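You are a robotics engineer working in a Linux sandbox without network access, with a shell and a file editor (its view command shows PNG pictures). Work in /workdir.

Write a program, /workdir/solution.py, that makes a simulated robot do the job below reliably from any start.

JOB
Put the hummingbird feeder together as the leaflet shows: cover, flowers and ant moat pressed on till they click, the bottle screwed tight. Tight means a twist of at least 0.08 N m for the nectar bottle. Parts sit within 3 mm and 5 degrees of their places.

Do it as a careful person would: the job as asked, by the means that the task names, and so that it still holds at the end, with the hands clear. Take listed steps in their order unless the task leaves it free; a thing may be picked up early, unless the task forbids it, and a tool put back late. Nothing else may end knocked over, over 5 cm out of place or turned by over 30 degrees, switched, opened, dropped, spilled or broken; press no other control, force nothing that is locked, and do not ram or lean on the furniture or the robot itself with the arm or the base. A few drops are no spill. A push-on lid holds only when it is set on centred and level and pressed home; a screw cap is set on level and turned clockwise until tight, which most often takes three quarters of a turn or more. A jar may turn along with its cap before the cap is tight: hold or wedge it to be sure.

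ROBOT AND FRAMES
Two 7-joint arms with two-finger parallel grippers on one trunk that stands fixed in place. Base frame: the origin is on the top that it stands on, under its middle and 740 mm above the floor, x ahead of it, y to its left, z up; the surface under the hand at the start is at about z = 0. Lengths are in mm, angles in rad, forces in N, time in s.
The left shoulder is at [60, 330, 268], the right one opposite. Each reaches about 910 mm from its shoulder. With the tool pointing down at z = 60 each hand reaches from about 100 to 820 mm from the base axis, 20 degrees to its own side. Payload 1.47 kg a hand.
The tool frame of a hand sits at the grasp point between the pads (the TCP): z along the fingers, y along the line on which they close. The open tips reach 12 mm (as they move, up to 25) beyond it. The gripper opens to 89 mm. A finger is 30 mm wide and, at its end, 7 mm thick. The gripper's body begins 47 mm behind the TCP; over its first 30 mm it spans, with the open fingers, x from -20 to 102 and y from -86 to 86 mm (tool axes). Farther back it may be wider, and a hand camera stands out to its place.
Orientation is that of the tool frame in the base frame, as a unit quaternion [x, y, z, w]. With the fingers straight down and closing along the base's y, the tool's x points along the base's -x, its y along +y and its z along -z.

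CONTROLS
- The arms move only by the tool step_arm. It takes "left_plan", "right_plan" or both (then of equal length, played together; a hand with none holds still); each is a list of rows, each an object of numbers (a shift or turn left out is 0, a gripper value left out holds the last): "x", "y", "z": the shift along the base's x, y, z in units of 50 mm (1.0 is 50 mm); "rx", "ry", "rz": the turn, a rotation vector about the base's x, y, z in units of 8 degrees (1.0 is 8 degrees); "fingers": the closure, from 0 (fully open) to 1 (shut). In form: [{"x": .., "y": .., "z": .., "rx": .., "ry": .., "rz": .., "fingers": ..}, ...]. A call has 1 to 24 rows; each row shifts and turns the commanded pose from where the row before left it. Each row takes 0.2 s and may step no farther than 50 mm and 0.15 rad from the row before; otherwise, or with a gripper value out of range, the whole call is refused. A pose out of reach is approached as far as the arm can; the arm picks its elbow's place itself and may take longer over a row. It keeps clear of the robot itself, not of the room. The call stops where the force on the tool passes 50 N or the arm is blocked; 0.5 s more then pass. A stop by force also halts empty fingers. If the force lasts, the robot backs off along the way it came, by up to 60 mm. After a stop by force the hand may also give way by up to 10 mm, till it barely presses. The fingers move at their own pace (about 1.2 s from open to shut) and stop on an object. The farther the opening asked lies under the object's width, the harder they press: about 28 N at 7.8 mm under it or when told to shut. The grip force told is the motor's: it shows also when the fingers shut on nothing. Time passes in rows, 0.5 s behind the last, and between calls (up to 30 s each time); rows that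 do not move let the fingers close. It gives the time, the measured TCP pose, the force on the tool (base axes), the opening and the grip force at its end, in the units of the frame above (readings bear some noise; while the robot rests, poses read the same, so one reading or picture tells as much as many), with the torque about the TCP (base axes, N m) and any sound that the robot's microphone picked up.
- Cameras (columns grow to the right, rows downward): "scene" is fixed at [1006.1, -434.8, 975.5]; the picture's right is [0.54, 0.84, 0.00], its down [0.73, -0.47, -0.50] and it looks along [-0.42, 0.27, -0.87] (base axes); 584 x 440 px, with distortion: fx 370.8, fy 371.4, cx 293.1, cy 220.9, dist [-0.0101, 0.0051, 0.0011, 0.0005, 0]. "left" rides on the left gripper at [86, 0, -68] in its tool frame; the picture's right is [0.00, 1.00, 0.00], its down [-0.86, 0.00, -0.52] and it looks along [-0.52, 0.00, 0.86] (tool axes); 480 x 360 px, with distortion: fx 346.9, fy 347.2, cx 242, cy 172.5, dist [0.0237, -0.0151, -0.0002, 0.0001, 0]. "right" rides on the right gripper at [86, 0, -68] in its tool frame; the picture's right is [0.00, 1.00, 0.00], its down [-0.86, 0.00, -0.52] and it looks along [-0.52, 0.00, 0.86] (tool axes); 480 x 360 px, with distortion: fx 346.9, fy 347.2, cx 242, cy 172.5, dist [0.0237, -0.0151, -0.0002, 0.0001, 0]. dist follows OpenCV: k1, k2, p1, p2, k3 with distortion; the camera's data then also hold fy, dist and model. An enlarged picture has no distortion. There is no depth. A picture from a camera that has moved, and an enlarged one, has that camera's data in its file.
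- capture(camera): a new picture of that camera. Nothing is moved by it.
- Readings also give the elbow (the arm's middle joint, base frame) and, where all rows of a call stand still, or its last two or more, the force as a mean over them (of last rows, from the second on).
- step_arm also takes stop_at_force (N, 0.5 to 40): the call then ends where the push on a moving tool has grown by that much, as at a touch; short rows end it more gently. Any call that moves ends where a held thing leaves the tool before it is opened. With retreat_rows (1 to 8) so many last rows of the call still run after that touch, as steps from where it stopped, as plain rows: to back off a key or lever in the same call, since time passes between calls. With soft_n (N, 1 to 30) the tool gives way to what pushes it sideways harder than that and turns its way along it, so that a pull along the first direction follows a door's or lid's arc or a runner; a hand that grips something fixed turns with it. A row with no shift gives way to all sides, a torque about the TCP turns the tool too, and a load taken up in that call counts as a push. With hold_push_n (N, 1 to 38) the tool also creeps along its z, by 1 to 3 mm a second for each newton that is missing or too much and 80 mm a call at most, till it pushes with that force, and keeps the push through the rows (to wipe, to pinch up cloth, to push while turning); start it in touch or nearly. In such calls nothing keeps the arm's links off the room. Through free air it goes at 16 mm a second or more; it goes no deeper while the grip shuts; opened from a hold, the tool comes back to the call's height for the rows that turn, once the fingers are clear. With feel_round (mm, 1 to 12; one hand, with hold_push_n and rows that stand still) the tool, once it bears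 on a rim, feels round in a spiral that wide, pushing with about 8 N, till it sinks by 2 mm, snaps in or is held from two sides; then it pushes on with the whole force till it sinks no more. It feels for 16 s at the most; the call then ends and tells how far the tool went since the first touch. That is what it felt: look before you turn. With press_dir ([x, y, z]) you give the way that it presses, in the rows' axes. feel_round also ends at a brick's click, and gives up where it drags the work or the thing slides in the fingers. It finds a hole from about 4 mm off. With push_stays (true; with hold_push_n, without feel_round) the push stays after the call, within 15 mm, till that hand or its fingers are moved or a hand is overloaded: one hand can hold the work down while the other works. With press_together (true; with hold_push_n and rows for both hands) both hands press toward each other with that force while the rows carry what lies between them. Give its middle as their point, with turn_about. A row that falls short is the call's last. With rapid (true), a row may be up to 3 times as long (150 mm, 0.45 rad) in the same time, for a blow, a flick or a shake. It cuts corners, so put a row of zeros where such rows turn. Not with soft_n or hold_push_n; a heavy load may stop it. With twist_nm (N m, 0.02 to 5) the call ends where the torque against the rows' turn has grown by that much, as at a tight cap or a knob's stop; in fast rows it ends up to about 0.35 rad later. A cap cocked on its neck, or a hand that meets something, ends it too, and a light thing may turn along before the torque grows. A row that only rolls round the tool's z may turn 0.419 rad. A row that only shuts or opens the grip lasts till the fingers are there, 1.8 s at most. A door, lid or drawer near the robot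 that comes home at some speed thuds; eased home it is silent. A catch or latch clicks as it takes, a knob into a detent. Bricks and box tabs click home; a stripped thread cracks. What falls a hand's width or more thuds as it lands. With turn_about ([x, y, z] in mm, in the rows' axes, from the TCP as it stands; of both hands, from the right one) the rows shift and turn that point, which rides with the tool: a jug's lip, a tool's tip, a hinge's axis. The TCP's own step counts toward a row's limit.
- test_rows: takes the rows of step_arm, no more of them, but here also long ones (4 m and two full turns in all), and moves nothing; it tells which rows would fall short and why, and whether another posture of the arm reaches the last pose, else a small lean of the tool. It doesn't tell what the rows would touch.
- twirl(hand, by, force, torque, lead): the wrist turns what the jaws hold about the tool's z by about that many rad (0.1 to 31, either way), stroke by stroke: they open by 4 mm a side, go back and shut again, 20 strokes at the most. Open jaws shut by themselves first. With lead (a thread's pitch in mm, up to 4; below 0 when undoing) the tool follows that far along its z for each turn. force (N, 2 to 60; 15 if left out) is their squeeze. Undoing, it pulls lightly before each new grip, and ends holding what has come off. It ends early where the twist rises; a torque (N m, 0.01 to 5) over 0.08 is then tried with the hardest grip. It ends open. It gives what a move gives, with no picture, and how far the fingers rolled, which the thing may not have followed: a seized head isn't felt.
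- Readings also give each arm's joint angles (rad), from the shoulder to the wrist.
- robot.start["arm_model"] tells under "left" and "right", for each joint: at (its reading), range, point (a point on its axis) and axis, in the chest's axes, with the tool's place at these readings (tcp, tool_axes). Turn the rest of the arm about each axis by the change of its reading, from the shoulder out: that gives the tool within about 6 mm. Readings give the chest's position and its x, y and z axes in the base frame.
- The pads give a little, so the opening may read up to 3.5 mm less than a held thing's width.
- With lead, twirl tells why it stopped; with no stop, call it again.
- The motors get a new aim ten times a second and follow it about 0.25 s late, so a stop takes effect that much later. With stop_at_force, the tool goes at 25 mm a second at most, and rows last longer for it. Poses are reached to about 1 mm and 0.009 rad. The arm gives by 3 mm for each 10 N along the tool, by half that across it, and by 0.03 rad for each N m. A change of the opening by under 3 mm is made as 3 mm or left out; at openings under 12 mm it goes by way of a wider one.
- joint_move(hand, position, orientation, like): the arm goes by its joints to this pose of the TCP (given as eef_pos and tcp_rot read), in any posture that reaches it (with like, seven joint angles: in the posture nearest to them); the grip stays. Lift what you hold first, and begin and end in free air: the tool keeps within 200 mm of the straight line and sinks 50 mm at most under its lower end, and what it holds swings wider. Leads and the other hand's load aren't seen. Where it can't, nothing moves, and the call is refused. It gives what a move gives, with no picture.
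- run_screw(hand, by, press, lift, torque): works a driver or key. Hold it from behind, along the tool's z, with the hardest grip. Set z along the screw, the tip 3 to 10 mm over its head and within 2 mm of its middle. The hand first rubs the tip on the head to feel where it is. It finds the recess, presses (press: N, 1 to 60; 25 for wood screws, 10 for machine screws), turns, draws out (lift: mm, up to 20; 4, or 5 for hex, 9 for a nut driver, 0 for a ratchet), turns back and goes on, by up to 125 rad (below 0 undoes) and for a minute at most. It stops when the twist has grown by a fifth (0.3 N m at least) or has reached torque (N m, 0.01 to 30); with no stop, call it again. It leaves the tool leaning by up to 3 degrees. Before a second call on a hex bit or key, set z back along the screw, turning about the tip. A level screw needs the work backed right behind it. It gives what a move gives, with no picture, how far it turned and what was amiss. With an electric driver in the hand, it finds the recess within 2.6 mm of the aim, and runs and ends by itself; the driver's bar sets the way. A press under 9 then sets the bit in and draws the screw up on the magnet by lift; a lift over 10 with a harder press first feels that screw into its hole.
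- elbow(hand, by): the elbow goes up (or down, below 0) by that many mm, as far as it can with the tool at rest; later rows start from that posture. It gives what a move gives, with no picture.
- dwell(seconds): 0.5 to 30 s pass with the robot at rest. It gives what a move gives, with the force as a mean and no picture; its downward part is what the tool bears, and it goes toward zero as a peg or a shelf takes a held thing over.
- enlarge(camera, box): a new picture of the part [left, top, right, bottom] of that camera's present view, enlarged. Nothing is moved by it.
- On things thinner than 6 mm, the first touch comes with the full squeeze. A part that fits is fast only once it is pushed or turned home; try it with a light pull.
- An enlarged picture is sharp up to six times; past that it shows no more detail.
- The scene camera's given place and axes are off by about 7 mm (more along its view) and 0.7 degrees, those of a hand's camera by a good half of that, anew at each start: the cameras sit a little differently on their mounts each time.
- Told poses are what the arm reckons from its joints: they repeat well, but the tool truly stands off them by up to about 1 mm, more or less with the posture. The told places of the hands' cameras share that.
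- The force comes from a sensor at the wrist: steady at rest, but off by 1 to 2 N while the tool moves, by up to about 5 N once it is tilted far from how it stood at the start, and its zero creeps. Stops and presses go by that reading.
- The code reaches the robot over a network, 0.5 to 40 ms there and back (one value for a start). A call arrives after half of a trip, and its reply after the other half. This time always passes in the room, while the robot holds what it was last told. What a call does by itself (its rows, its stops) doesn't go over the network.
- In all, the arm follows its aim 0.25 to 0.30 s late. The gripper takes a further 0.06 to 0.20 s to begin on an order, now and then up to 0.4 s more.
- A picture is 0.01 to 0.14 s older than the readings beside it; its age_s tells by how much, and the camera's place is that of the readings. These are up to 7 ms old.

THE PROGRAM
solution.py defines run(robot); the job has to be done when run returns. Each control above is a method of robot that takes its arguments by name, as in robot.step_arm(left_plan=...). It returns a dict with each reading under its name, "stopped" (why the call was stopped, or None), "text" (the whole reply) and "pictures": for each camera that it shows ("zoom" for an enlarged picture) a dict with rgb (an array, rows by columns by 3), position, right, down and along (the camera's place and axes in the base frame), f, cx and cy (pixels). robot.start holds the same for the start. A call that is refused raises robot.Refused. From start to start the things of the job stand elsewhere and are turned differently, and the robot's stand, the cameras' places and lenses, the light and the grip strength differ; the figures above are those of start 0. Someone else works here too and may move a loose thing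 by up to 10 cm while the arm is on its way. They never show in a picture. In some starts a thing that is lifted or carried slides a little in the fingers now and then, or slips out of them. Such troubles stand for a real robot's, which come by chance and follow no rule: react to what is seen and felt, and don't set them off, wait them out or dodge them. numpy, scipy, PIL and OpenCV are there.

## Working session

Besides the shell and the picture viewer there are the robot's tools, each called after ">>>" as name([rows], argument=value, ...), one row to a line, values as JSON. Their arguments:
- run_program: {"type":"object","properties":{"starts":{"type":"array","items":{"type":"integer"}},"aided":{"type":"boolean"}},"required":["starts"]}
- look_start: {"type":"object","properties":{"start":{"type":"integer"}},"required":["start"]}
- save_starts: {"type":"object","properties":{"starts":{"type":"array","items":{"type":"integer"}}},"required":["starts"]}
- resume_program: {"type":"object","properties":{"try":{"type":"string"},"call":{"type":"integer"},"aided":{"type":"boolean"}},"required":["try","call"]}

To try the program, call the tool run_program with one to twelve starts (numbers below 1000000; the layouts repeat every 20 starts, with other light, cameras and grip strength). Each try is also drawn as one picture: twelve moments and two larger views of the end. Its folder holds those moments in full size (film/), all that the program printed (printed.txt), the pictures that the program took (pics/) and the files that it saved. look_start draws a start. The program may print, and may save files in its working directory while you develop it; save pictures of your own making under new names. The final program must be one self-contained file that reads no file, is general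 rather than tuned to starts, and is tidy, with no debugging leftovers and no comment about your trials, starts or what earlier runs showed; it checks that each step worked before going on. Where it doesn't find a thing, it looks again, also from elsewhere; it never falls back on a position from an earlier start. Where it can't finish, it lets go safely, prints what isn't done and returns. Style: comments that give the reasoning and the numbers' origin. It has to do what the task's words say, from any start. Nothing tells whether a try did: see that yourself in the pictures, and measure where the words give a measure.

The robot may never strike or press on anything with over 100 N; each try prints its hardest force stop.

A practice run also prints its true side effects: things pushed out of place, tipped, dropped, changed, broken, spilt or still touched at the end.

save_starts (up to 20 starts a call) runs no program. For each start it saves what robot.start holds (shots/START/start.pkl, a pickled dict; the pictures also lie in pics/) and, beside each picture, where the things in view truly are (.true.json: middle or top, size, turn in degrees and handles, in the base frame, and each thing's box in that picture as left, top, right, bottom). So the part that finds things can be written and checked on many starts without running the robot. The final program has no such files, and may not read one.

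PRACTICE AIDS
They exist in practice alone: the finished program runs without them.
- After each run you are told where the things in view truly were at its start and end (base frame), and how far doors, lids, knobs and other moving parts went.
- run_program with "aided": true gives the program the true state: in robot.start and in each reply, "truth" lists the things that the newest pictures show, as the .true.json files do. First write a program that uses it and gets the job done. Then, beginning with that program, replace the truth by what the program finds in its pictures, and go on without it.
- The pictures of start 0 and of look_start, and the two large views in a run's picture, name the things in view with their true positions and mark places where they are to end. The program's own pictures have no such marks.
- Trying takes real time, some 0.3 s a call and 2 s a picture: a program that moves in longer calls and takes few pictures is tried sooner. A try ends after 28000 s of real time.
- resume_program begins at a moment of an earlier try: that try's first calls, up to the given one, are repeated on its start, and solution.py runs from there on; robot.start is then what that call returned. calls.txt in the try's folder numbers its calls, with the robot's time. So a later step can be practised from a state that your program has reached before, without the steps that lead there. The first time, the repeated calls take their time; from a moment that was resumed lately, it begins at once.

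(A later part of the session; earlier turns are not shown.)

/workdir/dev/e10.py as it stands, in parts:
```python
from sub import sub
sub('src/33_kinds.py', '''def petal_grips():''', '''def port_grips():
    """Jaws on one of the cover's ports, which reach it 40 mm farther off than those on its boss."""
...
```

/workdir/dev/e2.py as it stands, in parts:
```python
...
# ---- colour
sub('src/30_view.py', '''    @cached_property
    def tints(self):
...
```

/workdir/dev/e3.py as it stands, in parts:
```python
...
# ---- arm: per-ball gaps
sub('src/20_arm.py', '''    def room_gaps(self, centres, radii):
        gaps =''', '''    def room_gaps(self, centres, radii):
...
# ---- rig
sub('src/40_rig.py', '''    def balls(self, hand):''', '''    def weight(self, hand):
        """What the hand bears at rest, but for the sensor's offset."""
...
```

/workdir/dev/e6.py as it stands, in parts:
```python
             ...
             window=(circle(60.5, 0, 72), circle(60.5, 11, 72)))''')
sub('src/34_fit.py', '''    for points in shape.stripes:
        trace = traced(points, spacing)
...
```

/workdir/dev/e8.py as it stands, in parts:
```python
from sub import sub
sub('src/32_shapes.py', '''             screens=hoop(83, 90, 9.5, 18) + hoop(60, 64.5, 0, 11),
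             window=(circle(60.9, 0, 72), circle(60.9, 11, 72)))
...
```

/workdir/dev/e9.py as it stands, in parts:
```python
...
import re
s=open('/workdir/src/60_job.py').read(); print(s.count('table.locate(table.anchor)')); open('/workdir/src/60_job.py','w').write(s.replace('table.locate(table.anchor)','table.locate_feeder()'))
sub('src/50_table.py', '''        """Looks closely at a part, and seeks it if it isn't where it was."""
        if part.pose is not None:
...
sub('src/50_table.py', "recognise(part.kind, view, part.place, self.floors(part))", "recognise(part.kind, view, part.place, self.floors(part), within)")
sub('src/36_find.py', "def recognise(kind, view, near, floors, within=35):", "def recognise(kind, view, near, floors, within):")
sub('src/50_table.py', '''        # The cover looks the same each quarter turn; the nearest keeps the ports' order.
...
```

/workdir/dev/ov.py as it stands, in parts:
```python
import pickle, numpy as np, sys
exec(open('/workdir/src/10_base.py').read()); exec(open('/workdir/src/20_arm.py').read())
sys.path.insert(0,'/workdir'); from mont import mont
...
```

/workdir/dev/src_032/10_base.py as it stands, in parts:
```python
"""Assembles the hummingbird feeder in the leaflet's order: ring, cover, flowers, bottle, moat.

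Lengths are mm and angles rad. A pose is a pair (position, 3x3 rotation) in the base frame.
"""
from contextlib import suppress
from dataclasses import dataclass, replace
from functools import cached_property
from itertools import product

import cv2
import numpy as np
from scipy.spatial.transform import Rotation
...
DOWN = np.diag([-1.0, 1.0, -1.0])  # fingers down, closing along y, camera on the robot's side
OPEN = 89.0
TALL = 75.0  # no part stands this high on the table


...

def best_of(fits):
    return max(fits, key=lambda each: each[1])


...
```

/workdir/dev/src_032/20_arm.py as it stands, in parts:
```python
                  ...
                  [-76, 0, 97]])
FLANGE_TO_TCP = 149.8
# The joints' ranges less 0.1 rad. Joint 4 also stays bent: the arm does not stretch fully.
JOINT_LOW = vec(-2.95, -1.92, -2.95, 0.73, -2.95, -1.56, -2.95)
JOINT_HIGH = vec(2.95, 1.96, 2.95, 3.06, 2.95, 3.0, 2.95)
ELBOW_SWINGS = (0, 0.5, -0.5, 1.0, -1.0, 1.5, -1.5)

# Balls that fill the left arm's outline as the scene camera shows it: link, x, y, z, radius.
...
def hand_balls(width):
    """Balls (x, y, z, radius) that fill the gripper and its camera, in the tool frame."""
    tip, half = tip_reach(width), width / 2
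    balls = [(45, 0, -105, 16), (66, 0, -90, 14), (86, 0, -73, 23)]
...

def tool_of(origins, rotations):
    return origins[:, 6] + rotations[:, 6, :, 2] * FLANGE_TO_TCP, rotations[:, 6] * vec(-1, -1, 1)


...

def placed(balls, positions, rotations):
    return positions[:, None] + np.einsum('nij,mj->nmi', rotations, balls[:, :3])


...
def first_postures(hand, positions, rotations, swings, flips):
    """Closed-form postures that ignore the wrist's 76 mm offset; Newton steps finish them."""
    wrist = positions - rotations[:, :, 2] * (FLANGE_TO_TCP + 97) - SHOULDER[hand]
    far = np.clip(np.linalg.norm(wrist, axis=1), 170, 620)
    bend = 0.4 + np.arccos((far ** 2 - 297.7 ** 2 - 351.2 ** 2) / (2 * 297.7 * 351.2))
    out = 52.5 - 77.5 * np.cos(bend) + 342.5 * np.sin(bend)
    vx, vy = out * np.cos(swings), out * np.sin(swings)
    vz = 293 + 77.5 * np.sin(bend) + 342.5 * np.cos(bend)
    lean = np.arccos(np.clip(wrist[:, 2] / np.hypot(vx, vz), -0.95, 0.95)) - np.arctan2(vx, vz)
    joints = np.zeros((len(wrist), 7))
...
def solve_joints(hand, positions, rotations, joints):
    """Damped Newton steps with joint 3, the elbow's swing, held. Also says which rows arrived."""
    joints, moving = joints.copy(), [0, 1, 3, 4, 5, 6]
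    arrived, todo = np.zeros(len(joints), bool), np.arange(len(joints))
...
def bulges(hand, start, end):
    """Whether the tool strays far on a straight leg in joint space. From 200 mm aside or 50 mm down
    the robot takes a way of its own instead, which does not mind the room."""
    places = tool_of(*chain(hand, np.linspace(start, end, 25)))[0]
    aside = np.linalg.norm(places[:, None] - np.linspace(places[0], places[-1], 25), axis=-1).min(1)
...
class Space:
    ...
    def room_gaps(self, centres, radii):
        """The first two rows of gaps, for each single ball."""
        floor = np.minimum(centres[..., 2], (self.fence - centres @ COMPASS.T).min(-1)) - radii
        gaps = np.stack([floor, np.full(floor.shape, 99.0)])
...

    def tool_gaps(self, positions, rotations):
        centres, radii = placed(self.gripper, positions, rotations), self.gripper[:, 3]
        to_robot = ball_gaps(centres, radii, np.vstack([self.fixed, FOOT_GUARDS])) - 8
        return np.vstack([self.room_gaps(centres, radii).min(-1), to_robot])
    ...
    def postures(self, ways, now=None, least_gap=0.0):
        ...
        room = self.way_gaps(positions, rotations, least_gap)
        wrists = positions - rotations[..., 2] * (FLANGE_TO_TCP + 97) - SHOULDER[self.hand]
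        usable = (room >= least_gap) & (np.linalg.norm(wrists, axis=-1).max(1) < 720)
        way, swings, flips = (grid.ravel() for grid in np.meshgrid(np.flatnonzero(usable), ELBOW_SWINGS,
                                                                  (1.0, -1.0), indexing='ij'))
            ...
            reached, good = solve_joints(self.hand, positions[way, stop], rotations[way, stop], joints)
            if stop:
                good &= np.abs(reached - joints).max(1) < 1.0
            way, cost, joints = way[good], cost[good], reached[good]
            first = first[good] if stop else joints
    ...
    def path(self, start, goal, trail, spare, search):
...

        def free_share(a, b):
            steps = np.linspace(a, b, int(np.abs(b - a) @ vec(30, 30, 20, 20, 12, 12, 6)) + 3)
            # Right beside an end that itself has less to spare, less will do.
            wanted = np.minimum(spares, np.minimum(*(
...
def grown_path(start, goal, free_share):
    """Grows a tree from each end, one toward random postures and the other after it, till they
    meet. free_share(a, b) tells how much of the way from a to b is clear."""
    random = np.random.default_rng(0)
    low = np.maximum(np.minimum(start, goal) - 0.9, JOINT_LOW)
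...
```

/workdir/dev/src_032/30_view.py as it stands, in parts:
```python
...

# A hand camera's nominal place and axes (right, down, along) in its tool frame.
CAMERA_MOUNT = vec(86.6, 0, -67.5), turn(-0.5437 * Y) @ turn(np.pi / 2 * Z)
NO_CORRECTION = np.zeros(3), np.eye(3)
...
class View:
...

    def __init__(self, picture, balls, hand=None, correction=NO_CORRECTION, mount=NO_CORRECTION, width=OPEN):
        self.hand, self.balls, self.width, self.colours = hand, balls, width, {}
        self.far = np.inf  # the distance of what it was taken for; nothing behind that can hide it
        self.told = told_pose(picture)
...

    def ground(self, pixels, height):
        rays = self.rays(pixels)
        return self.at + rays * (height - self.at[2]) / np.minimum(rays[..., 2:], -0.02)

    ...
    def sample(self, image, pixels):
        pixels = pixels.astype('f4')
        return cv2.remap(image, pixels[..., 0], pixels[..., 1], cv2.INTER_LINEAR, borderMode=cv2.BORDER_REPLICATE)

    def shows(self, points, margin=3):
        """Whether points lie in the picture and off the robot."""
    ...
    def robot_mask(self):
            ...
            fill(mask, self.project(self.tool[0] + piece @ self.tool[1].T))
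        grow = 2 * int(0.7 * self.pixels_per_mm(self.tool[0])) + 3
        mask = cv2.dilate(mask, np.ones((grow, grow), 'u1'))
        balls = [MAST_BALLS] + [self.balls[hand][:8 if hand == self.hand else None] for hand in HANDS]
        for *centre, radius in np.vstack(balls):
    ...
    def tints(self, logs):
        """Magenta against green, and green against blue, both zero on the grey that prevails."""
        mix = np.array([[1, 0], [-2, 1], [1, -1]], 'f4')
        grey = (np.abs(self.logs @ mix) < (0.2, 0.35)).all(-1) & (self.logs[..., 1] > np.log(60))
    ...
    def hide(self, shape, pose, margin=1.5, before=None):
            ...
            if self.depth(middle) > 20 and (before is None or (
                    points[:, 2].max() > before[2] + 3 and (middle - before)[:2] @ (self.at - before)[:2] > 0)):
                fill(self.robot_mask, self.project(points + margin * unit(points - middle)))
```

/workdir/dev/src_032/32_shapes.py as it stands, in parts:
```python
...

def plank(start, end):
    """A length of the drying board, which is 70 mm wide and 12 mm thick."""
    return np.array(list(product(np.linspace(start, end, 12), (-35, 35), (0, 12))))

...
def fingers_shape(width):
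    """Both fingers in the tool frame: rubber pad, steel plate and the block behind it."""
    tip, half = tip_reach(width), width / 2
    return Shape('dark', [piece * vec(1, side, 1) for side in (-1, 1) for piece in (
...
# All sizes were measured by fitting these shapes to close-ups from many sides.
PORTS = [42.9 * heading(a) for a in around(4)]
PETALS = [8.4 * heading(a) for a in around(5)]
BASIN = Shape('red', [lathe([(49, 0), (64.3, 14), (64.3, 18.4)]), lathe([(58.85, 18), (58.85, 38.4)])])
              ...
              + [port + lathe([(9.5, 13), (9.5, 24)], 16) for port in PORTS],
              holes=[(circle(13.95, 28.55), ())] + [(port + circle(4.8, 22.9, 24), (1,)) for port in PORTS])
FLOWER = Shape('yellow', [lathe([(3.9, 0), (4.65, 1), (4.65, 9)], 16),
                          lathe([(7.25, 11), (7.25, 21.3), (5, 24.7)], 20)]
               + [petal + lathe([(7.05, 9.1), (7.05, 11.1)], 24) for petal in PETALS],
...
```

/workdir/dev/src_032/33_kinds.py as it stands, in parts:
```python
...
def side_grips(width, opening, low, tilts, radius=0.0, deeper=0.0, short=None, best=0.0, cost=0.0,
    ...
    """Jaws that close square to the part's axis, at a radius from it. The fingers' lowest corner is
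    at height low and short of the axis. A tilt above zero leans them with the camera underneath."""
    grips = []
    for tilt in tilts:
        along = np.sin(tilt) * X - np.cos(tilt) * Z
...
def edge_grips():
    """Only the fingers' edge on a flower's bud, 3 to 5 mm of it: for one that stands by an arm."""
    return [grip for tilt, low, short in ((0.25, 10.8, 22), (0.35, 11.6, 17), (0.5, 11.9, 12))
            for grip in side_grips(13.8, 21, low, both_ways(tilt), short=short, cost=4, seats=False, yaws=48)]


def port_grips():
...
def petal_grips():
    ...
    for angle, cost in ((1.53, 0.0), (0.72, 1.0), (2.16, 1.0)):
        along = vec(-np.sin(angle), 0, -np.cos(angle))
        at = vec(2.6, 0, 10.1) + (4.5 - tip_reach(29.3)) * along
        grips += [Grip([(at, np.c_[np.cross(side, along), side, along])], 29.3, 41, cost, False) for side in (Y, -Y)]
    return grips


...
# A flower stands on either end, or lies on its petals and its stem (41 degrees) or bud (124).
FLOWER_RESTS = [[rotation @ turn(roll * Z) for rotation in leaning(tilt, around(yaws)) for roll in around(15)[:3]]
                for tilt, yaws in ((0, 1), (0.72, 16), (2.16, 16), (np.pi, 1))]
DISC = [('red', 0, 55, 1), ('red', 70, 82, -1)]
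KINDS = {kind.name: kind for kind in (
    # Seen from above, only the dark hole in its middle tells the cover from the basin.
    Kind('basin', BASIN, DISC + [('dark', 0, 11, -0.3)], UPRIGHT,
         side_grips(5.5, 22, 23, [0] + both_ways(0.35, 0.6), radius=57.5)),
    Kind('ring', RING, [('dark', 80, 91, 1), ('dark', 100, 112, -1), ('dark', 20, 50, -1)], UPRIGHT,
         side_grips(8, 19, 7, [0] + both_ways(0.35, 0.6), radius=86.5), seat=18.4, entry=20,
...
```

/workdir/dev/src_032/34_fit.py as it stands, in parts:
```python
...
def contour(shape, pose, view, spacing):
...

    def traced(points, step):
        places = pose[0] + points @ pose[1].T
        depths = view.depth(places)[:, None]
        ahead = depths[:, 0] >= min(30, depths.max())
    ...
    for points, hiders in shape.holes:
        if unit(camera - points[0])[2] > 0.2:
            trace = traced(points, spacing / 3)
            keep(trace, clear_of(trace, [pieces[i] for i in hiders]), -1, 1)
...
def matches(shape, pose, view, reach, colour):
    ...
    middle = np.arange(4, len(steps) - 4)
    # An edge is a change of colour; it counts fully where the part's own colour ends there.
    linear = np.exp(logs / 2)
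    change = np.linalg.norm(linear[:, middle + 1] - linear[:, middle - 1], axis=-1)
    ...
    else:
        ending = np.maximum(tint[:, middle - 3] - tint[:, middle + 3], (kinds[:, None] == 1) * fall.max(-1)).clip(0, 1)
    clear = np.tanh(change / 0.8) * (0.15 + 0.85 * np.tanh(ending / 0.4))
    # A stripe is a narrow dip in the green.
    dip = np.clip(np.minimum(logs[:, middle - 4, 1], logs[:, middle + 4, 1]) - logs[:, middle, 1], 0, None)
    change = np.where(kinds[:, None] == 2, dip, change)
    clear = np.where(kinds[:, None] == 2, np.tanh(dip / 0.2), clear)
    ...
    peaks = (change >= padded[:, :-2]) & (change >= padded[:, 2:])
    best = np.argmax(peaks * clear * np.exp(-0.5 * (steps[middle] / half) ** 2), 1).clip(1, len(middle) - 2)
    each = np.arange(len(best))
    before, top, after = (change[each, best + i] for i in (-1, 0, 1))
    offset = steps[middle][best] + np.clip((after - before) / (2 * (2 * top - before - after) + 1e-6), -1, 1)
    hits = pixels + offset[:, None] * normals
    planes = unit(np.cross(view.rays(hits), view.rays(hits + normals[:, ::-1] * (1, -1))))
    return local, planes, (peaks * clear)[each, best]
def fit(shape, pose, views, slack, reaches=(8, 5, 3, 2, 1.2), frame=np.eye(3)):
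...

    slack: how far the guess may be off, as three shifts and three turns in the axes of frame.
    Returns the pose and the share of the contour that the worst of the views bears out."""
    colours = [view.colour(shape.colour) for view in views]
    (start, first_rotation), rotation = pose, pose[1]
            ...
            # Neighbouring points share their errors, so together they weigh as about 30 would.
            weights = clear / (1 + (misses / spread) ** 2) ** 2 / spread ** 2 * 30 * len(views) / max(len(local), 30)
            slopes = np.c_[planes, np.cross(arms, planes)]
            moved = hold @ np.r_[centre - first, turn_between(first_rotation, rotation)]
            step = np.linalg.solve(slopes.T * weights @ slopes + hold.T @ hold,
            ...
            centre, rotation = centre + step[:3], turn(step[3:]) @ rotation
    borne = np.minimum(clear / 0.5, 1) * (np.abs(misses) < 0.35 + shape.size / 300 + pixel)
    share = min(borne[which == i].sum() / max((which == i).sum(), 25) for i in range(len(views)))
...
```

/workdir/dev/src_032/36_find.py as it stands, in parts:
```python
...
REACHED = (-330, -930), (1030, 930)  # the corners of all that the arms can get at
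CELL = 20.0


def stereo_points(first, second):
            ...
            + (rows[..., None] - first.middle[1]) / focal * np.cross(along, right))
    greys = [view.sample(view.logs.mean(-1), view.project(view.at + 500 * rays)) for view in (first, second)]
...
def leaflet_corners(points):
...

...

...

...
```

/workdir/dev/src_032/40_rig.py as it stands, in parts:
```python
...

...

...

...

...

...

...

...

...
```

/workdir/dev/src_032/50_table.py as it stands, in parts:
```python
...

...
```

```bash
cd /workdir && export PYTHONPATH=dev:$PYTHONPATH && python3 - <<'E'
from sub import sub
f='src/10_base.py'
sub(f,'''"""Assembles the hummingbird feeder in the leaflet's order: ring, cover, flowers, bottle, moat.

Lengths are mm and angles rad. A pose is a pair (position, 3x3 rotation) in the base frame.
"""''','''"""Assembles the hummingbird feeder in the leaflet's order: ring, cover, flowers, bottle, moat.

The hands' cameras survey the table. Each part is then measured in a close-up, by fitting its shape to
the picture's edges, and taken with a grip that also suits its seat. Over the feeder both are measured
again, and the part is lowered by touch. A push fit counts as home when its click is heard, the bottle
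when the wrist feels the twist.

Lengths are mm, forces N and angles rad. A pose is a pair (position, 3x3 rotation) in the base frame.
Figures of the robot come from its description and its arm model, those of the parts from close-ups.
Costs only rank choices that are all feasible: a cost of 1 stands for one mild drawback.
"""''')
sub(f,'''OPEN = 89.0
TALL = 75.0  # no part stands this high on the table
''','''OPEN = 89.0  # the gripper's widest opening
TALL = 75.0  # over every loose part: the 54 mm bottle on the 12 mm drying board lies lower
''')
sub(f,'''def best_of(fits):
''','''def best_of(fits):
    """Of tuples that begin with a pose and its merit, the best."""
''')
f='src/20_arm.py'
sub(f,'''FLANGE_TO_TCP = 149.8
''','''FLANGE_TO_TCP = 149.8
WRIST_TO_TCP = LINKS[6, 2] + FLANGE_TO_TCP
UPPER_ARM, FOREARM = length(LINKS[2] + LINKS[3]), length(LINKS[4])
''')
sub(f,'''ELBOW_SWINGS = (0, 0.5, -0.5, 1.0, -1.0, 1.5, -1.5)
''','''ELBOW_SWINGS = (0, 0.5, -0.5, 1.0, -1.0, 1.5, -1.5)  # the angles of joint 3 that are tried
''')
sub(f,'''    """Balls (x, y, z, radius) that fill the gripper and its camera, in the tool frame."""
''','''    """Balls (x, y, z, radius) that fill the gripper and its camera, in the tool frame. They get finer
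    toward the finger tips, which are 30 mm wide and 7 mm thick and have to pass closest to things."""
''')
sub(f,'''def tool_of(origins, rotations):
''','''def tool_of(origins, rotations):
    """The tool's poses. Its frame is the last link's, turned half round."""
''')
sub(f,'''def placed(balls, positions, rotations):
''','''def placed(balls, positions, rotations):
    """The balls' centres for each of a batch of poses."""
''')
sub(f,'''    wrist = positions - rotations[:, :, 2] * (FLANGE_TO_TCP + 97) - SHOULDER[hand]
    far = np.clip(np.linalg.norm(wrist, axis=1), 170, 620)
    bend = 0.4 + np.arccos((far ** 2 - 297.7 ** 2 - 351.2 ** 2) / (2 * 297.7 * 351.2))
    out = 52.5 - 77.5 * np.cos(bend) + 342.5 * np.sin(bend)
    vx, vy = out * np.cos(swings), out * np.sin(swings)
    vz = 293 + 77.5 * np.sin(bend) + 342.5 * np.cos(bend)
''','''    wrist = positions - rotations[:, :, 2] * WRIST_TO_TCP - SHOULDER[hand]
    far = np.clip(np.linalg.norm(wrist, axis=1), 170, 620)  # the elbow neither folded nor stretched
    # By the law of cosines. With the elbow's offsets the arm is straightest at a bend of 0.4.
    bend = 0.4 + np.arccos((far ** 2 - UPPER_ARM ** 2 - FOREARM ** 2) / (2 * UPPER_ARM * FOREARM))
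    out = LINKS[3, 0] + LINKS[4, 0] * np.cos(bend) + LINKS[4, 2] * np.sin(bend)
    vx, vy = out * np.cos(swings), out * np.sin(swings)
    vz = LINKS[2, 2] - LINKS[4, 0] * np.sin(bend) + LINKS[4, 2] * np.cos(bend)
''')
sub(f,'''    """Damped Newton steps with joint 3, the elbow's swing, held. Also says which rows arrived."""
''','''    """Damped Newton steps with joint 3, the elbow's swing, held. Also says which rows arrived, to
    0.06 mm. Shifts are divided by 300 mm, about a link's length, to weigh like turns."""
''')
sub(f,'''    """Whether the tool strays far on a straight leg in joint space. From 200 mm aside or 50 mm down
    the robot takes a way of its own instead, which does not mind the room."""
''','''    """Whether the tool strays far on a straight leg in joint space. From 200 mm aside or 50 mm down
    joint_move takes a way of its own instead, which does not mind the room; a third is kept spare."""
''')
sub(f,'''        """The first two rows of gaps, for each single ball."""
''','''        """The first two rows of gaps, for each single ball. Over 40 mm they need not be exact."""
''')
sub(f,'''    def tool_gaps(self, positions, rotations):
''','''    def tool_gaps(self, positions, rotations):
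        """The gaps of the tool and its load; those to the robot less 8 mm for its rough model."""
''')
sub(f,'''        wrists = positions - rotations[..., 2] * (FLANGE_TO_TCP + 97) - SHOULDER[self.hand]
        usable = (room >= least_gap) & (np.linalg.norm(wrists, axis=-1).max(1) < 720)
''','''        wrists = positions - rotations[..., 2] * WRIST_TO_TCP - SHOULDER[self.hand]
        # Upper arm, forearm and the wrist's offset come to 725 mm.
        usable = (room >= least_gap) & (np.linalg.norm(wrists, axis=-1).max(1) < 720)
''')
sub(f,'''            if stop:
                good &= np.abs(reached - joints).max(1) < 1.0
''','''            if stop:  # a jump of a joint means another posture, which no straight line leads to
                good &= np.abs(reached - joints).max(1) < 1.0
''')
sub(f,'''        def free_share(a, b):
            steps =''','''        def free_share(a, b):
            """How much of a leg is clear. Steps per rad go by each joint's lever, for about 25 mm each."""
            steps =''')
sub(f,'''    meet. free_share(a, b) tells how much of the way from a to b is clear."""
''','''    meet. free_share(a, b) tells how much of the way from a to b is clear. The postures stay within
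    0.9 rad of the ends, which keeps the arm from swinging wide."""
''')

f='src/30_view.py'
sub(f,'''# A hand camera's nominal place and axes (right, down, along) in its tool frame.
''','''# A hand camera's place and axes (right, down, along) in its tool frame, as the robot tells them.
''')
sub(f,'''    def __init__(self, picture, balls, hand=None, correction=NO_CORRECTION, mount=NO_CORRECTION, width=OPEN):
''','''    def __init__(self, picture, balls, hand=None, correction=NO_CORRECTION, mount=NO_CORRECTION,
                 width=OPEN):
''')
sub(f,'''    def ground(self, pixels, height):
''','''    def ground(self, pixels, height):
        """Where the pixels' rays meet a level plane."""
''')
sub(f,'''        return cv2.remap(image, pixels[..., 0], pixels[..., 1], cv2.INTER_LINEAR, borderMode=cv2.BORDER_REPLICATE)
''','''        return cv2.remap(image, pixels[..., 0], pixels[..., 1], cv2.INTER_LINEAR,
                         borderMode=cv2.BORDER_REPLICATE)
''')
sub(f,'''        grow = 2 * int(0.7 * self.pixels_per_mm(self.tool[0])) + 3
        mask = cv2.dilate(mask, np.ones((grow, grow), 'u1'))
''','''        grow = 2 * int(0.7 * self.pixels_per_mm(self.tool[0])) + 3  # 0.7 mm of play, and the blur
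        mask = cv2.dilate(mask, np.ones((grow, grow), 'u1'))
        # Of its own arm a camera can only see the foot and the shoulder.
''')
sub(f,'''        """Magenta against green, and green against blue, both zero on the grey that prevails."""
''','''        """Magenta against green, and green against blue, both zero on the grey that prevails. That
        takes out the camera's cast. Grey is what is not dark and less tinted than any of the parts."""
''')
sub(f,'''                    points[:, 2].max() > before[2] + 3 and (middle - before)[:2] @ (self.at - before)[:2] > 0)):
''','''                    points[:, 2].max() > before[2] + 3
                    and (middle - before)[:2] @ (self.at - before)[:2] > 0)):
''')

f='src/32_shapes.py'
sub(f,'''    """Both fingers in the tool frame: rubber pad, steel plate and the block behind it."""
''','''    """Both fingers in the tool frame, as their own camera shows them: rubber pad, steel plate and the
    block behind it."""
''')
sub(f,'''PORTS = [42.9 * heading(a) for a in around(4)]
''','''PORT_CIRCLE = 42.9
PORTS = [PORT_CIRCLE * heading(a) for a in around(4)]
''')
sub(f,'''def plank(start, end):
    """A length of the drying board, which is 70 mm wide and 12 mm thick."""
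''','''def plank(start, end):
    """A length of the drying board, which is 345 mm long, 70 mm wide and 12 mm thick."""
''')
sub(f,'''              holes=[(circle(13.95, 28.55), ())] + [(port + circle(4.8, 22.9, 24), (1,)) for port in PORTS])
''','''              holes=[(circle(13.95, 28.55), ())]
              + [(port + circle(4.8, 22.9, 24), (1,)) for port in PORTS])
''')

f='src/33_kinds.py'
sub(f,'''    at height low and short of the axis. A tilt above zero leans them with the camera underneath."""
''','''    at height low and short of the axis. A tilt above zero leans them with the camera underneath.
    The 15 mm are half a finger's width."""
''')
sub(f,'''    """Only the fingers' edge on a flower's bud, 3 to 5 mm of it: for one that stands by an arm."""
    return [grip for tilt, low, short in ((0.25, 10.8, 22), (0.35, 11.6, 17), (0.5, 11.9, 12))
            for grip in side_grips(13.8, 21, low, both_ways(tilt), short=short, cost=4, seats=False, yaws=48)]
''','''    """Only the fingers' edge on a flower's bud, 3 to 5 mm of it: for one that stands by an arm."""
    return [grip for tilt, low, short in ((0.25, 10.8, 22), (0.35, 11.6, 17), (0.5, 11.9, 12))
            for grip in side_grips(13.8, 21, low, both_ways(tilt), short=short, cost=4, seats=False,
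                                   yaws=48)]
''')
sub(f,'''        along = vec(-np.sin(angle), 0, -np.cos(angle))
        at = vec(2.6, 0, 10.1) + (4.5 - tip_reach(29.3)) * along
        grips += [Grip([(at, np.c_[np.cross(side, along), side, along])], 29.3, 41, cost, False) for side in (Y, -Y)]
''','''        along = vec(-np.sin(angle), 0, -np.cos(angle))
        at = PETALS[1] * X + 10.1 * Z + (4.5 - tip_reach(29.3)) * along  # the tips 4.5 mm past that line
        grips += [Grip([(at, np.c_[np.cross(side, along), side, along])], 29.3, 41, cost, False)
                  for side in (Y, -Y)]
''')
sub(f,'''FLOWER_RESTS = [[rotation @ turn(roll * Z) for rotation in leaning(tilt, around(yaws)) for roll in around(15)[:3]]
                for tilt, yaws in ((0, 1), (0.72, 16), (2.16, 16), (np.pi, 1))]
DISC = [('red', 0, 55, 1), ('red', 70, 82, -1)]
''','''FLOWER_RESTS = [[rotation @ turn(roll * Z)
                 for rotation in leaning(tilt, around(yaws)) for roll in around(15)[:3]]
                for tilt, yaws in ((0, 1), (0.72, 16), (2.16, 16), (np.pi, 1))]
DISC = [('red', 0, 55, 1), ('red', 70, 82, -1)]
# Widths and heights follow from the shapes. Each opening leaves 4 to 9 mm a side: more than a close-up
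# errs by, yet little enough to get between things. The basin is taken by its wall, the ring by its
# rim, the cover by its boss, a flower by its bud, the bottle and the moat round their bodies.
''')
E
python3 -c "
import numpy as np
print(8.4*np.cos(2*np.pi/5), np.hypot(293,52.5), np.hypot(77.5,342.5), np.arctan2(52.5,293)+np.arctan2(77.5,342.5))"
```

```text
2.5957427527495587 297.66634005207914 351.1587959883676 0.39982934935707304
```

```bash
cd /workdir && export PYTHONPATH=dev:$PYTHONPATH && python3 - <<'E'
from sub import sub
f='src/34_fit.py'
sub(f,'''    def traced(points, step):
''','''    def traced(points, step):
        """A convex piece's outline: its corners, and samples in space, in the picture and as normals."""
''')
sub(f,'''        if unit(camera - points[0])[2] > 0.2:
''','''        if unit(camera - points[0])[2] > 0.2:  # seen flatter, a hole is a mere line
''')
sub(f,'''    # An edge is a change of colour; it counts fully where the part's own colour ends there.
''','''    # An edge is a change of colour; it counts fully where the part's own colour ends there. That is
    # judged 3 px to each side, outside the blur. A crisp edge is well over each tanh's divisor.
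''')
sub(f,'''        ending = np.maximum(tint[:, middle - 3] - tint[:, middle + 3], (kinds[:, None] == 1) * fall.max(-1)).clip(0, 1)
''','''        into_hole = (kinds[:, None] == 1) * fall.max(-1)
        ending = np.maximum(tint[:, middle - 3] - tint[:, middle + 3], into_hole).clip(0, 1)
''')
sub(f,'''    dip = np.clip(np.minimum(logs[:, middle - 4, 1], logs[:, middle + 4, 1]) - logs[:, middle, 1], 0, None)
''','''    green = logs[..., 1]
    dip = np.maximum(np.minimum(green[:, middle - 4], green[:, middle + 4]) - green[:, middle], 0)
''')
sub(f,'''    best = np.argmax(peaks * clear * np.exp(-0.5 * (steps[middle] / half) ** 2), 1).clip(1, len(middle) - 2)
    each = np.arange(len(best))
    before, top, after = (change[each, best + i] for i in (-1, 0, 1))
    offset = steps[middle][best] + np.clip((after - before) / (2 * (2 * top - before - after) + 1e-6), -1, 1)
    hits = pixels + offset[:, None] * normals
''','''    nearness = np.exp(-0.5 * (steps[middle] / half) ** 2)
    best = np.argmax(peaks * clear * nearness, 1).clip(1, len(middle) - 2)
    each = np.arange(len(best))
    # A parabola through the peak places the line to a fraction of a pixel.
    before, top, after = (change[each, best + i] for i in (-1, 0, 1))
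    fraction = np.clip((after - before) / (2 * (2 * top - before - after) + 1e-6), -1, 1)
    hits = pixels + (steps[middle][best] + fraction)[:, None] * normals
''')
sub(f,'''    slack: how far the guess may be off, as three shifts and three turns in the axes of frame.
''','''    slack: how far the guess may be off, as three shifts and three turns in the axes of frame.
    reaches: how far to look for lines in each round; within a round, far misses lose their weight.
''')
sub(f,'''            weights = clear / (1 + (misses / spread) ** 2) ** 2 / spread ** 2 * 30 * len(views) / max(len(local), 30)
''','''            weights = clear / (1 + (misses / spread) ** 2) ** 2 / spread ** 2
            weights *= 30 * len(views) / max(len(local), 30)
''')
sub(f,'''    borne = np.minimum(''','''    # A line bears a point out if it lies within a pixel and what the shape itself may be off by.
    borne = np.minimum(''')

f='src/36_find.py'
sub(f,'''CELL = 20.0
''','''CELL = 20.0  # the grid on which unknown tall things are mapped
''')
sub(f,'''    greys = [view.sample(view.logs.mean(-1), view.project(view.at + 500 * rays)) for view in (first, second)]
''','''    greys = [view.sample(view.logs.mean(-1), view.project(view.at + 500 * rays))
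             for view in (first, second)]
''')
sub(f,'''    slopes = [cv2.Sobel(''','''    # The matcher also fills in plain surfaces. Only marks whose slopes agree in both views are kept.
    slopes = [cv2.Sobel(''')
sub(f,'''    """The corners of the sloping plane that holds most of the tall points, from the table up."""
''','''    """The corners of the sloping plane that holds most of the tall points, from the table up. Planes
    through random triples are tried; 7 mm is the stereo's scatter, 300 mm about the card's size."""
''')
sub(f,'''    return np.array([(*(corners[0] + across * a / wide + up * b / deep)[:2], radius, up[2] * min(b + 6, deep) / deep)
''','''    return np.array([(*(corners[0] + across * a / wide + up * b / deep)[:2], radius,
                      up[2] * min(b + 6, deep) / deep)
''')
sub(f,'''    cells, which, counts = np.unique(np.round(points[:, :2] / CELL), axis=0, return_inverse=True, return_counts=True)
''','''    cells, which, counts = np.unique(np.round(points[:, :2] / CELL), axis=0, return_inverse=True,
                                     return_counts=True)
''')
sub(f,'''    points = points[(points[:, 2] > TALL) & ((points[:, :2] > REACHED[0]) & (points[:, :2] < REACHED[1])).all(1)]
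''','''    within = ((points[:, :2] > REACHED[0]) & (points[:, :2] < REACHED[1])).all(1)
    points = points[within & (points[:, 2] > TALL)]
''')
sub(f,'''            self.weights.append((seen * (500 / np.linalg.norm(points''' if False else '''            self.weights.append((seen * (500 / np.linalg.norm(self.points - view.at, axis=-1)) ** 4).astype('f4'))
''','''            nearness = 500 / np.linalg.norm(self.points - view.at, axis=-1)  # the nearest view prevails
            self.weights.append((seen * nearness ** 4).astype('f4'))
''')
sub(f,'''    def blend(self, colour):
''','''    def blend(self, colour):
        """The map of one colour. For the pale ones, overexposed pixels have little say."""
''')
sub(f,'''                total, weights = total + weight * view.sample(view.colour(colour), pixels), weights + weight
''','''                total = total + weight * view.sample(view.colour(colour), pixels)
                weights = weights + weight
''')
sub(f,'''        steps = np.arange(-int((half + outer) / self.STEP), int((half + outer) / self.STEP) + 1) * self.STEP
''','''        count = int((half + outer) / self.STEP)
        steps = np.arange(-count, count + 1) * self.STEP
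''')
sub(f,'''        scores = np.array([sum(weight * self.band(self.blend(colour), inner, outer, 0.6 if weight > 0 else 0.2, half, angle)
                               for colour, inner, outer, weight in bands) for angle in angles])
        size = bands[0][2]
        best = scores.max(0) * np.clip(self.band(self.blend('grey'), size + 15, size + 60, 0.33) / 0.45, 0, 1)
''','''        scores = np.array([
            sum(weight * self.band(self.blend(colour), inner, outer, 0.6 if weight > 0 else 0.2, half, angle)
                for colour, inner, outer, weight in bands) for angle in angles])
        size = bands[0][2]
        grey = self.band(self.blend('grey'), size + 15, size + 60, 0.33)
        best = scores.max(0) * np.clip(grey / 0.45, 0, 1)  # half of it may be other parts or the floor
''')
sub(f,'''    place. Returns the poses where they cover most of the colour and least else, best first."""
''','''    place. Returns the poses where they cover most of the colour and least else, best first. For speed
    the picture is shrunk till the shape is 48 px across."""
''')
sub(f,'''    gain = np.where(hidden, -0.1, (dark_lines(colour) if shape.colour == 'dark' else colour) - 0.5).astype('f4')
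''','''    colour = dark_lines(colour) if shape.colour == 'dark' else colour
    gain = np.where(hidden, -0.1, colour - 0.5).astype('f4')
''')
sub(f,'''    window = cv2.warpAffine(gain, np.c_[np.eye(2), -corner], (2 * (half + slide) + 1,) * 2, borderValue=-0.2)
''','''    window = cv2.warpAffine(gain, np.c_[np.eye(2), -corner], (2 * (half + slide) + 1,) * 2,
                            borderValue=-0.2)
''')
sub(f,'''    as guessed, unless it fits clearly better leaning, or even lying on something unknown."""
''','''    as guessed, unless it fits clearly better leaning (by a share of 0.1), or even lying on something
    unknown (by 0.2). A pose that reaches into the table is the least likely."""
''')
sub(f,'''            pose, share = fit(shape, start, [view], (8, 8, 0.4, 0.3 if lying(start) else lean, lean, 0.3),
                              frame=turn(azimuth(rotation[:, 2]) * Z))
''','''            slack = 8, 8, 0.4, 0.3 if lying(start) else lean, lean, 0.3
            pose, share = fit(shape, start, [view], slack, frame=turn(azimuth(rotation[:, 2]) * Z))
''')
sub(f,'''    slid = max((fitted(compose(slide, guess), slack, (8, 5, 3, 2, 1.2)) for slide in slides),
               key=lambda found: found[1] - min(length(shape.middle(found[0]) - shape.middle(guess)), 10) / 100)
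''','''
    def likelihood(found):
        return found[1] - min(length(shape.middle(found[0]) - shape.middle(guess)), 10) / 100

    slid = max((fitted(compose(slide, guess), slack, (8, 5, 3, 2, 1.2)) for slide in slides), key=likelihood)
''')
sub(f,'''    """The ring's pose with its x axis along one of its six spokes, which the outline doesn't show."""
''','''    """The ring's pose with its x axis along one of its six spokes, which the outline doesn't show.
    They are the thin dark lines that cross a circle midway between its hub and its rim."""
''')
sub(f,'''    places = pose[0] + circle(42.9, 23.5, 360) @ before.T
    rim, hole = (view.sample(view.logs.max(-1), view.project(places[:, None] + circle(radius, 0, 12)))
                 for radius in (7.2, 2.5))
''','''    places = pose[0] + circle(PORT_CIRCLE, 23.5, 360) @ before.T
    rim, hole = (view.sample(view.logs.max(-1), view.project(places[:, None] + circle(radius, 0, 12)))
                 for radius in (7.2, 2.5))  # to both sides of the hole's edge at 4.8 mm
''')

f='src/40_rig.py'
sub(f,'''            self.free += [(*SHOULDER[hand][:2], 190), (*self.pose(hand)[0][:2], 120), (400, 300 * outward(hand), 200)]

    def call(self, control, **arguments):
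''','''            self.free += [(*SHOULDER[hand][:2], 190), (*self.pose(hand)[0][:2], 120),
                          (400, 300 * outward(hand), 200)]

    def call(self, control, **arguments):
        """Every control goes through here, so that no reading and no sound is missed."""
''')
sub(f,'''        return np.array(self.now[hand + '_eef_pos']), Rotation.from_quat(self.now[hand + '_tcp_rot']).as_matrix()
''','''        rotation = Rotation.from_quat(self.now[hand + '_tcp_rot']).as_matrix()
        return np.array(self.now[hand + '_eef_pos']), rotation
''')
sub(f,'''    def tare(self, hand):
''','''    def tare(self, hand):
        """The sensor's zero creeps, and shifts with the tool's tilt and load."""
''')
sub(f,'''        return np.vstack([NO_BALLS] + [each for thing, each in self.obstacles.items() if thing not in without])
''','''        return np.vstack([NO_BALLS] + [each for thing, each in self.obstacles.items()
                                       if thing not in without])
''')
sub(f,'''        """The empty hands, first the one that is handier for a place or is at work already."""
''','''        """The empty hands, first the one that is handier for a place or is at work already. An arm has
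        the most freedom from 290 to 550 mm from its shoulder."""
''')
sub(f,'''        """Folds an arm up, if it can be turned outward by the best angle."""
''','''        """Folds an arm up with its hand over all else, if it can be turned outward by the best angle."""
''')
sub(f,'''        """Travels to the first pose of the cheapest of the ways and returns that way's index."""
''','''        """Travels to the first pose of the cheapest of the ways and returns that way's index. Plain
        paths with 12 mm to spare come first, searched and tighter ones after them."""
''')
sub(f,'''        """Goes to a posture along the straight line in joint space. False if that is refused."""
''','''        """Goes to a posture along the straight line in joint space, in halves if need be. False if
        that is refused. Where the arm meets something, it goes back and shuns that posture."""
''')
sub(f,'''    def rows(self, hand, pose):
''','''    def rows(self, hand, pose):
        """A straight line as rows in step_arm's units, well within a row's 50 mm and 0.15 rad."""
''')
sub(f,'''        """Goes straight to a pose unless it touches something. Returns how far short it ended."""
''','''        """Goes straight to a pose unless it touches something. Returns how far short it ended. The
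        force is just over the 2 N by which the sensor errs in motion."""
''')
sub(f,'''        return self.step(hand, [{'rz': -np.degrees(np.clip(angle / count, -step, step)) / 8}] * count, **options)
''','''        row = {'rz': -np.degrees(np.clip(angle / count, -step, step)) / 8}
        return self.step(hand, [row] * count, **options)
''')
sub(f,'''        if last - first < 1.9:
''','''        if last - first < 1.9:  # a stroke of 1 rad, and 0.9 rad in hand for tightening
''')
sub(f,'''        return self.view_of(hand, self.call('enlarge', camera=hand, box=[float(b) for b in box])['pictures']['zoom'])
''','''        reply = self.call('enlarge', camera=hand, box=[float(edge) for edge in box])
        return self.view_of(hand, reply['pictures']['zoom'])
''')
sub(f,'''        """An enlarged picture, at least size mm wide and high, round a point."""
''','''        """An enlarged picture, at least size mm wide and high, round a point. It is sharp to six times."""
''')
sub(f,'''                self.correction[hand] = compose(invert(views[0].told), compose(tool, compose(invert(seen), camera)))
''','''                truly = compose(tool, compose(invert(seen), camera))
                self.correction[hand] = compose(invert(views[0].told), truly)
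''')
sub(f,'''        it, and if it can not from the shunned directions."""
        sides = np.array([heading(yaw) * np.cos(up) + Z * np.sin(up) for yaw in around(12) for up in (1.3, 1.05, 0.8, 0.55)])
''','''        it, and if it can not from the shunned directions. From 60 degrees up, a part shows both its
        top and its side. Returns the direction that it looks from."""
        sides = np.array([heading(yaw) * np.cos(up) + Z * np.sin(up)
                          for yaw in around(12) for up in (1.3, 1.05, 0.8, 0.55)])
''')
sub(f,'''        return sides[self.reach(hand, [[camera_pose(point + side * distance, -side)] for side in sides], costs, least_gap=12)]
''','''        ways = [[camera_pose(point + side * distance, -side)] for side in sides]
        return sides[self.reach(hand, ways, costs, least_gap=12)]
''')
E
```

```text
(no output)
```

```bash
cd /workdir && export PYTHONPATH=dev:$PYTHONPATH && python3 - <<'E'
from sub import sub
f='src/50_table.py'
sub(f,'''SPOTS = np.array([(x, y, 0.0) for x in range(100, 720, 15) for y in range(-450, 451, 15)])
''','''# Places to choose from for setting a part down: those that both arms reach.
SPOTS = np.array([(x, y, 0.0) for x in range(100, 720, 15) for y in range(-450, 451, 15)])
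''')
sub(f,'''        self.standing_room = [(0, 0)] + [SHOULDER[hand][:2] for hand in HANDS]
''','''        # The table's edge is not measured; between places where something stands, there is table.
        self.standing_room = [(0, 0)] + [SHOULDER[hand][:2] for hand in HANDS]
''')
sub(f,'''        """Records a pose, with the view that bears it out."""
''','''        """Records a pose, with the view that bears it out. Without one it gets 5 mm more room."""
''')
sub(f,'''        else:
            self.set_frame(pose[0], turn(azimuth(pose[1][:, 0]) * Z) if part is self.cover else self.frame[1])
''','''        elif part is self.cover:
            self.set_frame(pose[0], turn(azimuth(pose[1][:, 0]) * Z))
        else:
            self.set_frame(pose[0], self.frame[1])
''')
sub(f,'''        """A function that gives the heights on which the part can lie at a place, likeliest first."""
''','''        """A function that gives the heights on which the part can lie at a place, likeliest first: on the
        board, the cover, its own seat, the table or the ring's spokes. Within 10 mm of an edge both
        sides count."""
''')
sub(f,'''        should get there with the fingers down, and turn all round without meeting what is tall."""
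''','''        should get there with the fingers down (290 to 600 mm from their shoulders), and turn all round
        with their cameras without meeting what is tall. Each shortfall has its mm per unit of cost."""
''')
sub(f,'''            (room - beside.min(1, initial=room), 12),
            (part.shape.size / 2 + 10 - beside.min(1, initial=room), 1),
''','''            (room - beside.min(1, initial=room), 12),  # the fingers' room
            (part.shape.size / 2 + 10 - beside.min(1, initial=room), 1),  # the part's own
''')
sub(f,'''            while stops:
                poses =''','''            while stops:  # each pair looks 52 degrees down, from two places 60 mm apart
                poses =''')
sub(f,'''    def take_stock(self):
''','''    def take_stock(self):
        """Finds all things roughly, and the board finely, as flowers lie on it and right beside it."""
''')
sub(f,'''        """Gives each missing part the best place in the views that nothing else explains."""
''','''        """Gives each missing part the best place in the views that nothing else explains. A third of
        its pattern's full score is worth a close look."""
''')
sub(f,'''            best = max((found for found in places[part.kind] if merit(found) > 0.33), key=rank, default=None)
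''','''            likely = [found for found in places[part.kind] if merit(found) > 0.33]
            best = max(likely, key=rank, default=None)
''')
sub(f,'''        return any(each.kind is part.kind and each is not part and length((self.place_of(seat) - place)[:2]) < within
                   for each, seat in self.mounted.items())
''','''        return any(length((self.place_of(seat) - place)[:2]) < within
                   for each, seat in self.mounted.items() if each.kind is part.kind and each is not part)
''')
sub(f,'''        """Takes a close look at a part, and at what lies so near that the fingers must mind it."""
''','''        """Takes a close look at a part, and at what lies so near that the fingers must mind it. At this
        distance the part fits the picture and the fingers stay over it."""
''')
sub(f,'''    def accept(self, part, pose, share, view):
''','''    def accept(self, part, pose, share, view):
        """Records a fit if enough of its contour is borne out, and says so."""
''')

f='src/60_job.py'
sub(f,'''LIFT = 55.0
''','''LIFT = 55.0  # takes a part over the others, which stand up to 56 mm high
''')
sub(f,'''TRIES = 8
''','''TRIES = 8  # for each step: enough to make room, to lay the part anew, and for several mishaps
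''')
sub(f,'''def sweep_way(start, shift):
''','''def sweep_way(start, shift):
    """Down to a pose, along the table and up again."""
''')
sub(f,'''    """Ways for the shut fingers to push a flower, upright or leaning, and their costs."""
''','''    """Ways for the shut fingers to push a flower, upright or leaning, and their costs. They start
    33 mm before its middle, clear of the petals, and stay 3 mm over what it lies on."""
''')
sub(f,'''    for (way, cost), back, aside, roll in product(zip(COMPASS, ends), (0, 0.45, 0.9), (0, 0.4, -0.4), around(4)):
''','''    for (way, cost), back, aside, roll in product(zip(COMPASS, ends), (0, 0.45, 0.9), (0, 0.4, -0.4),
                                                  around(4)):
''')
sub(f,'''    def run(self):
''','''    def run(self):
        """Goes through the steps as far as they work, clears the hands and tells what is not done."""
''')
sub(f,'''        """Stands the basin where both hands can work on it, and lays the ring over it."""
''','''        """Stands the basin where both hands can work on it, with 120 mm of room for the ring and the
        fingers, and lays the ring over it."""
''')
sub(f,'''            if table.spot_costs(here[None], basin, 120, [ring])[0] > cost + 1 and self.move(basin, site):
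''','''            cramped = table.spot_costs(here[None], basin, 120, [ring])[0] > cost + 1
            if cramped and self.move(basin, site):
''')
sub(f,'''        # The ring gives no click. It is on when it is seen to lie level on the basin's flange.
''','''        # The ring gives no click. It is on when it is seen to lie level on the basin's flange, within
        # less than the 3 mm and 5 degrees that are asked. Lying so, the basin's wall centres it.
''')
sub(f,'''    def settle(self, part):
''','''    def settle(self, part):
        """Records a part as fully home."""
''')
sub(f,'''    def pick_space(self, part, hand, grip, planning=False):
''','''    def pick_space(self, part, hand, grip, planning=False):
        """The room for taking a part, of which only the snags count as in the way."""
''')
sub(f,'''        return [Target(place, tilt, 3 * rank, awkward=awkward) for rank, tilt in enumerate((*part.kind.lay, None))]
''','''        return [Target(place, tilt, 3 * rank, awkward=awkward)
                for rank, tilt in enumerate((*part.kind.lay, None))]
''')
sub(f,'''            costs = np.minimum(costs, space.postures(ways, least_gap=3)[0].reshape(len(poses), -1).min(1))
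''','''            taking = space.postures(ways, least_gap=3)[0]
            costs = np.minimum(costs, taking.reshape(len(poses), -1).min(1))
''')
sub(f,'''    def handy_spot(self, part, near):
''','''    def handy_spot(self, part, near):
        """A free place for a part, with 45 mm for an open finger all round it."""
''')
sub(f,'''            plan = self.plan(part, [Target(table.place_of(seat), seat=seat) for seat in table.seats(part)])
''','''            seats = [Target(table.place_of(seat), seat=seat) for seat in table.seats(part)]
            plan = self.plan(part, seats)
''')
sub(f,'''    def move(self, part, place):
''','''    def move(self, part, place):
        """Lays a part down at a place on the table. False if no hand can."""
''')
sub(f,'''    def pick(self, part, hand, grip):
''','''    def pick(self, part, hand, grip):
        """Takes a part and lifts it. It is looked at once more from the last stop, as it may have been
        moved meanwhile, and the last of the way goes by touch. The jaws' reading tells a miss."""
''')
sub(f'''{f}''','''            raise Failed(f'the {part.name} has shifted out of this grip\\'s reach')
''','''            raise Failed(f'the {part.name} has shifted too far for this grip')
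''')
sub(f,'''    def holding(self):
''','''    def holding(self):
        """The jaws are told to shut, so they close in on nothing once the part is gone."""
''')
sub(f,'''        for ways, costs in (put_ways(held, targets), ([[shifted(held.origin, LIFT * Z), held.origin]], 0)):
''','''        back = [[shifted(held.origin, LIFT * Z), held.origin]], 0
        for ways, costs in (put_ways(held, targets), back):
''')
sub(f,'''        ways = [sweep_way((centre - 103 * way + (30 + tip_reach(OPEN)) * Z, turn(azimuth(way) * Z) @ DOWN),
                          90 * way) for way in COMPASS]
''','''        ways = [sweep_way((centre - 103 * way + (30 + tip_reach(OPEN)) * Z,
                           turn(azimuth(way) * Z) @ DOWN), 90 * way) for way in COMPASS]
''')
sub(f,'''                _, start, _, end, _ = ways[rig.reach(hand, ways, costs, rig.space(hand, without=pushed), 0.5)]
''','''                choice = rig.reach(hand, ways, costs, rig.space(hand, without=pushed), 0.5)
                _, start, _, end, _ = ways[choice]
''')
sub(f,'''        """One try at the seat. If the part stays on the rim, it is raised again."""
''','''        """One try at the seat. The part is in if it stops nearer to where it sits loose than to the rim.
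        If it stays on the rim, it is raised again."""
''')
sub(f,'''        eases off. The arm yields like a spring, so each 3 mm that it is sent on add about 5 N.
''','''        eases off. The arm yields like a spring, so each 3 mm that it is sent on add about 5 N. Push
        fits take up to 45 N, and the robot stops itself at 50 N.
''')
sub(f,'''        if abs(rig.pose(hand)[0][2] - goal[0][2]) < 3.5:
''','''        if abs(rig.pose(hand)[0][2] - goal[0][2]) < 3.5:  # else the tips are not on its top
''')
sub(f,'''        wedges the feeder on the table, which then holds about 0.2 N m against the turning."""
''','''        wedges the feeder on the table, which then holds about 0.2 N m against the turning. The jaws
        open to 72 mm round the 54 mm body and take its upper 45 mm."""
''')
sub(f,'''                # Tight comes after about 13 rad. Far past that, the feeder must be turning along.
''','''                # The thread has about two turns. Past three, the feeder must be turning along.
''')
sub(f,'''                rig.push(hand, 1.5)
''','''                rig.push(hand, 1.5)  # eases off, or the arm would spring down as the jaws open
''')
E
for n in 105 110; do echo "over $n: $(cat src/*.py | awk -v n=$n 'length>n' | wc -l)"; done; cat src/*.py | awk 'length>108'; ./build.sh && dev/fall.sh 1 | md5sum; cat /tmp/a.txt /tmp/b.txt | cut -c1-60 | head -20; grep -c assembled /tmp/a.txt /tmp/b.txt
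```

```text
over 105: 21
over 110: 0
        ends = np.c_[np.c_[points, np.ones(len(points))] / np.maximum(depths, 5), view.project(places)][ahead]
            sum(weight * self.band(self.blend(colour), inner, outer, 0.6 if weight > 0 else 0.2, half, angle)
    slid = max((fitted(compose(slide, guess), slack, (8, 5, 3, 2, 1.2)) for slide in slides), key=likelihood)
    tried = [sum(length(turn_between(grasp[1], each)) < 0.4 for each in part.taken_from) for grasp in grasps]
53fead324793b0926ceb86eeb5f0f5e0  -
0 t=454 calls=345 pics=88 cpu=23 site=[460. -60.] bas~r0/0.0
1 t=322 calls=242 pics=65 cpu=8 site=[ 450. -144.] rin>r0 co
2 t=315 calls=249 pics=69 cpu=6 site=[235. -60.] bas~r0/0.0 
3 t=353 calls=267 pics=73 cpu=15 site=[ 385. -225.] bas~r0/0
4 t=322 calls=258 pics=71 cpu=8 site=[370. 180.] bas~r0/0.0 
5 t=327 calls=255 pics=71 cpu=8 site=[205. 150.] bas~r0/0.0 
6 t=297 calls=246 pics=70 cpu=8 site=[340. 240.] bas~l0/0.0 
7 t=309 calls=247 pics=67 cpu=8 site=[253. 237.] rin>r0 cov>
8 t=305 calls=248 pics=67 cpu=6 site=[476. -63.] rin>l0 cov>
9 t=309 calls=249 pics=71 cpu=7 site=[340. 165.] bas~r0/0.0 
10 t=296 calls=240 pics=67 cpu=6 site=[413. 233.] rin>l0 cov
11 t=297 calls=235 pics=64 cpu=9 site=[422. 135.] rin>r0 cov
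12 t=361 calls=282 pics=75 cpu=15 site=[ 325. -225.] bas~r0/
13 t=386 calls=294 pics=78 cpu=12 site=[325. 225.] bas~l0/0.
14 t=325 calls=257 pics=72 cpu=8 site=[295. 195.] bas~r0/0.0
15 t=368 calls=283 pics=78 cpu=11 site=[235.  30.] bas~r0/0.
16 t=350 calls=270 pics=74 cpu=29 site=[385.  75.] bas~r0/0.
17 t=307 calls=250 pics=67 cpu=7 site=[340. 165.] bas~r0/0.0
18 t=334 calls=257 pics=66 cpu=8 site=[500. -70.] rin>r0 cov
19 t=336 calls=265 pics=73 cpu=9 site=[325. 195.] bas~r0/0.0
/tmp/a.txt:10
/tmp/b.txt:10
```

```bash
cd /workdir && ./build.sh && cp -r src dev/src_033 && grep -n "truth\|open(\|pickle" solution.py | head; md5sum solution.py
```

```text
a6a4afd532d8f50da81f4a1419363981  solution.py
```

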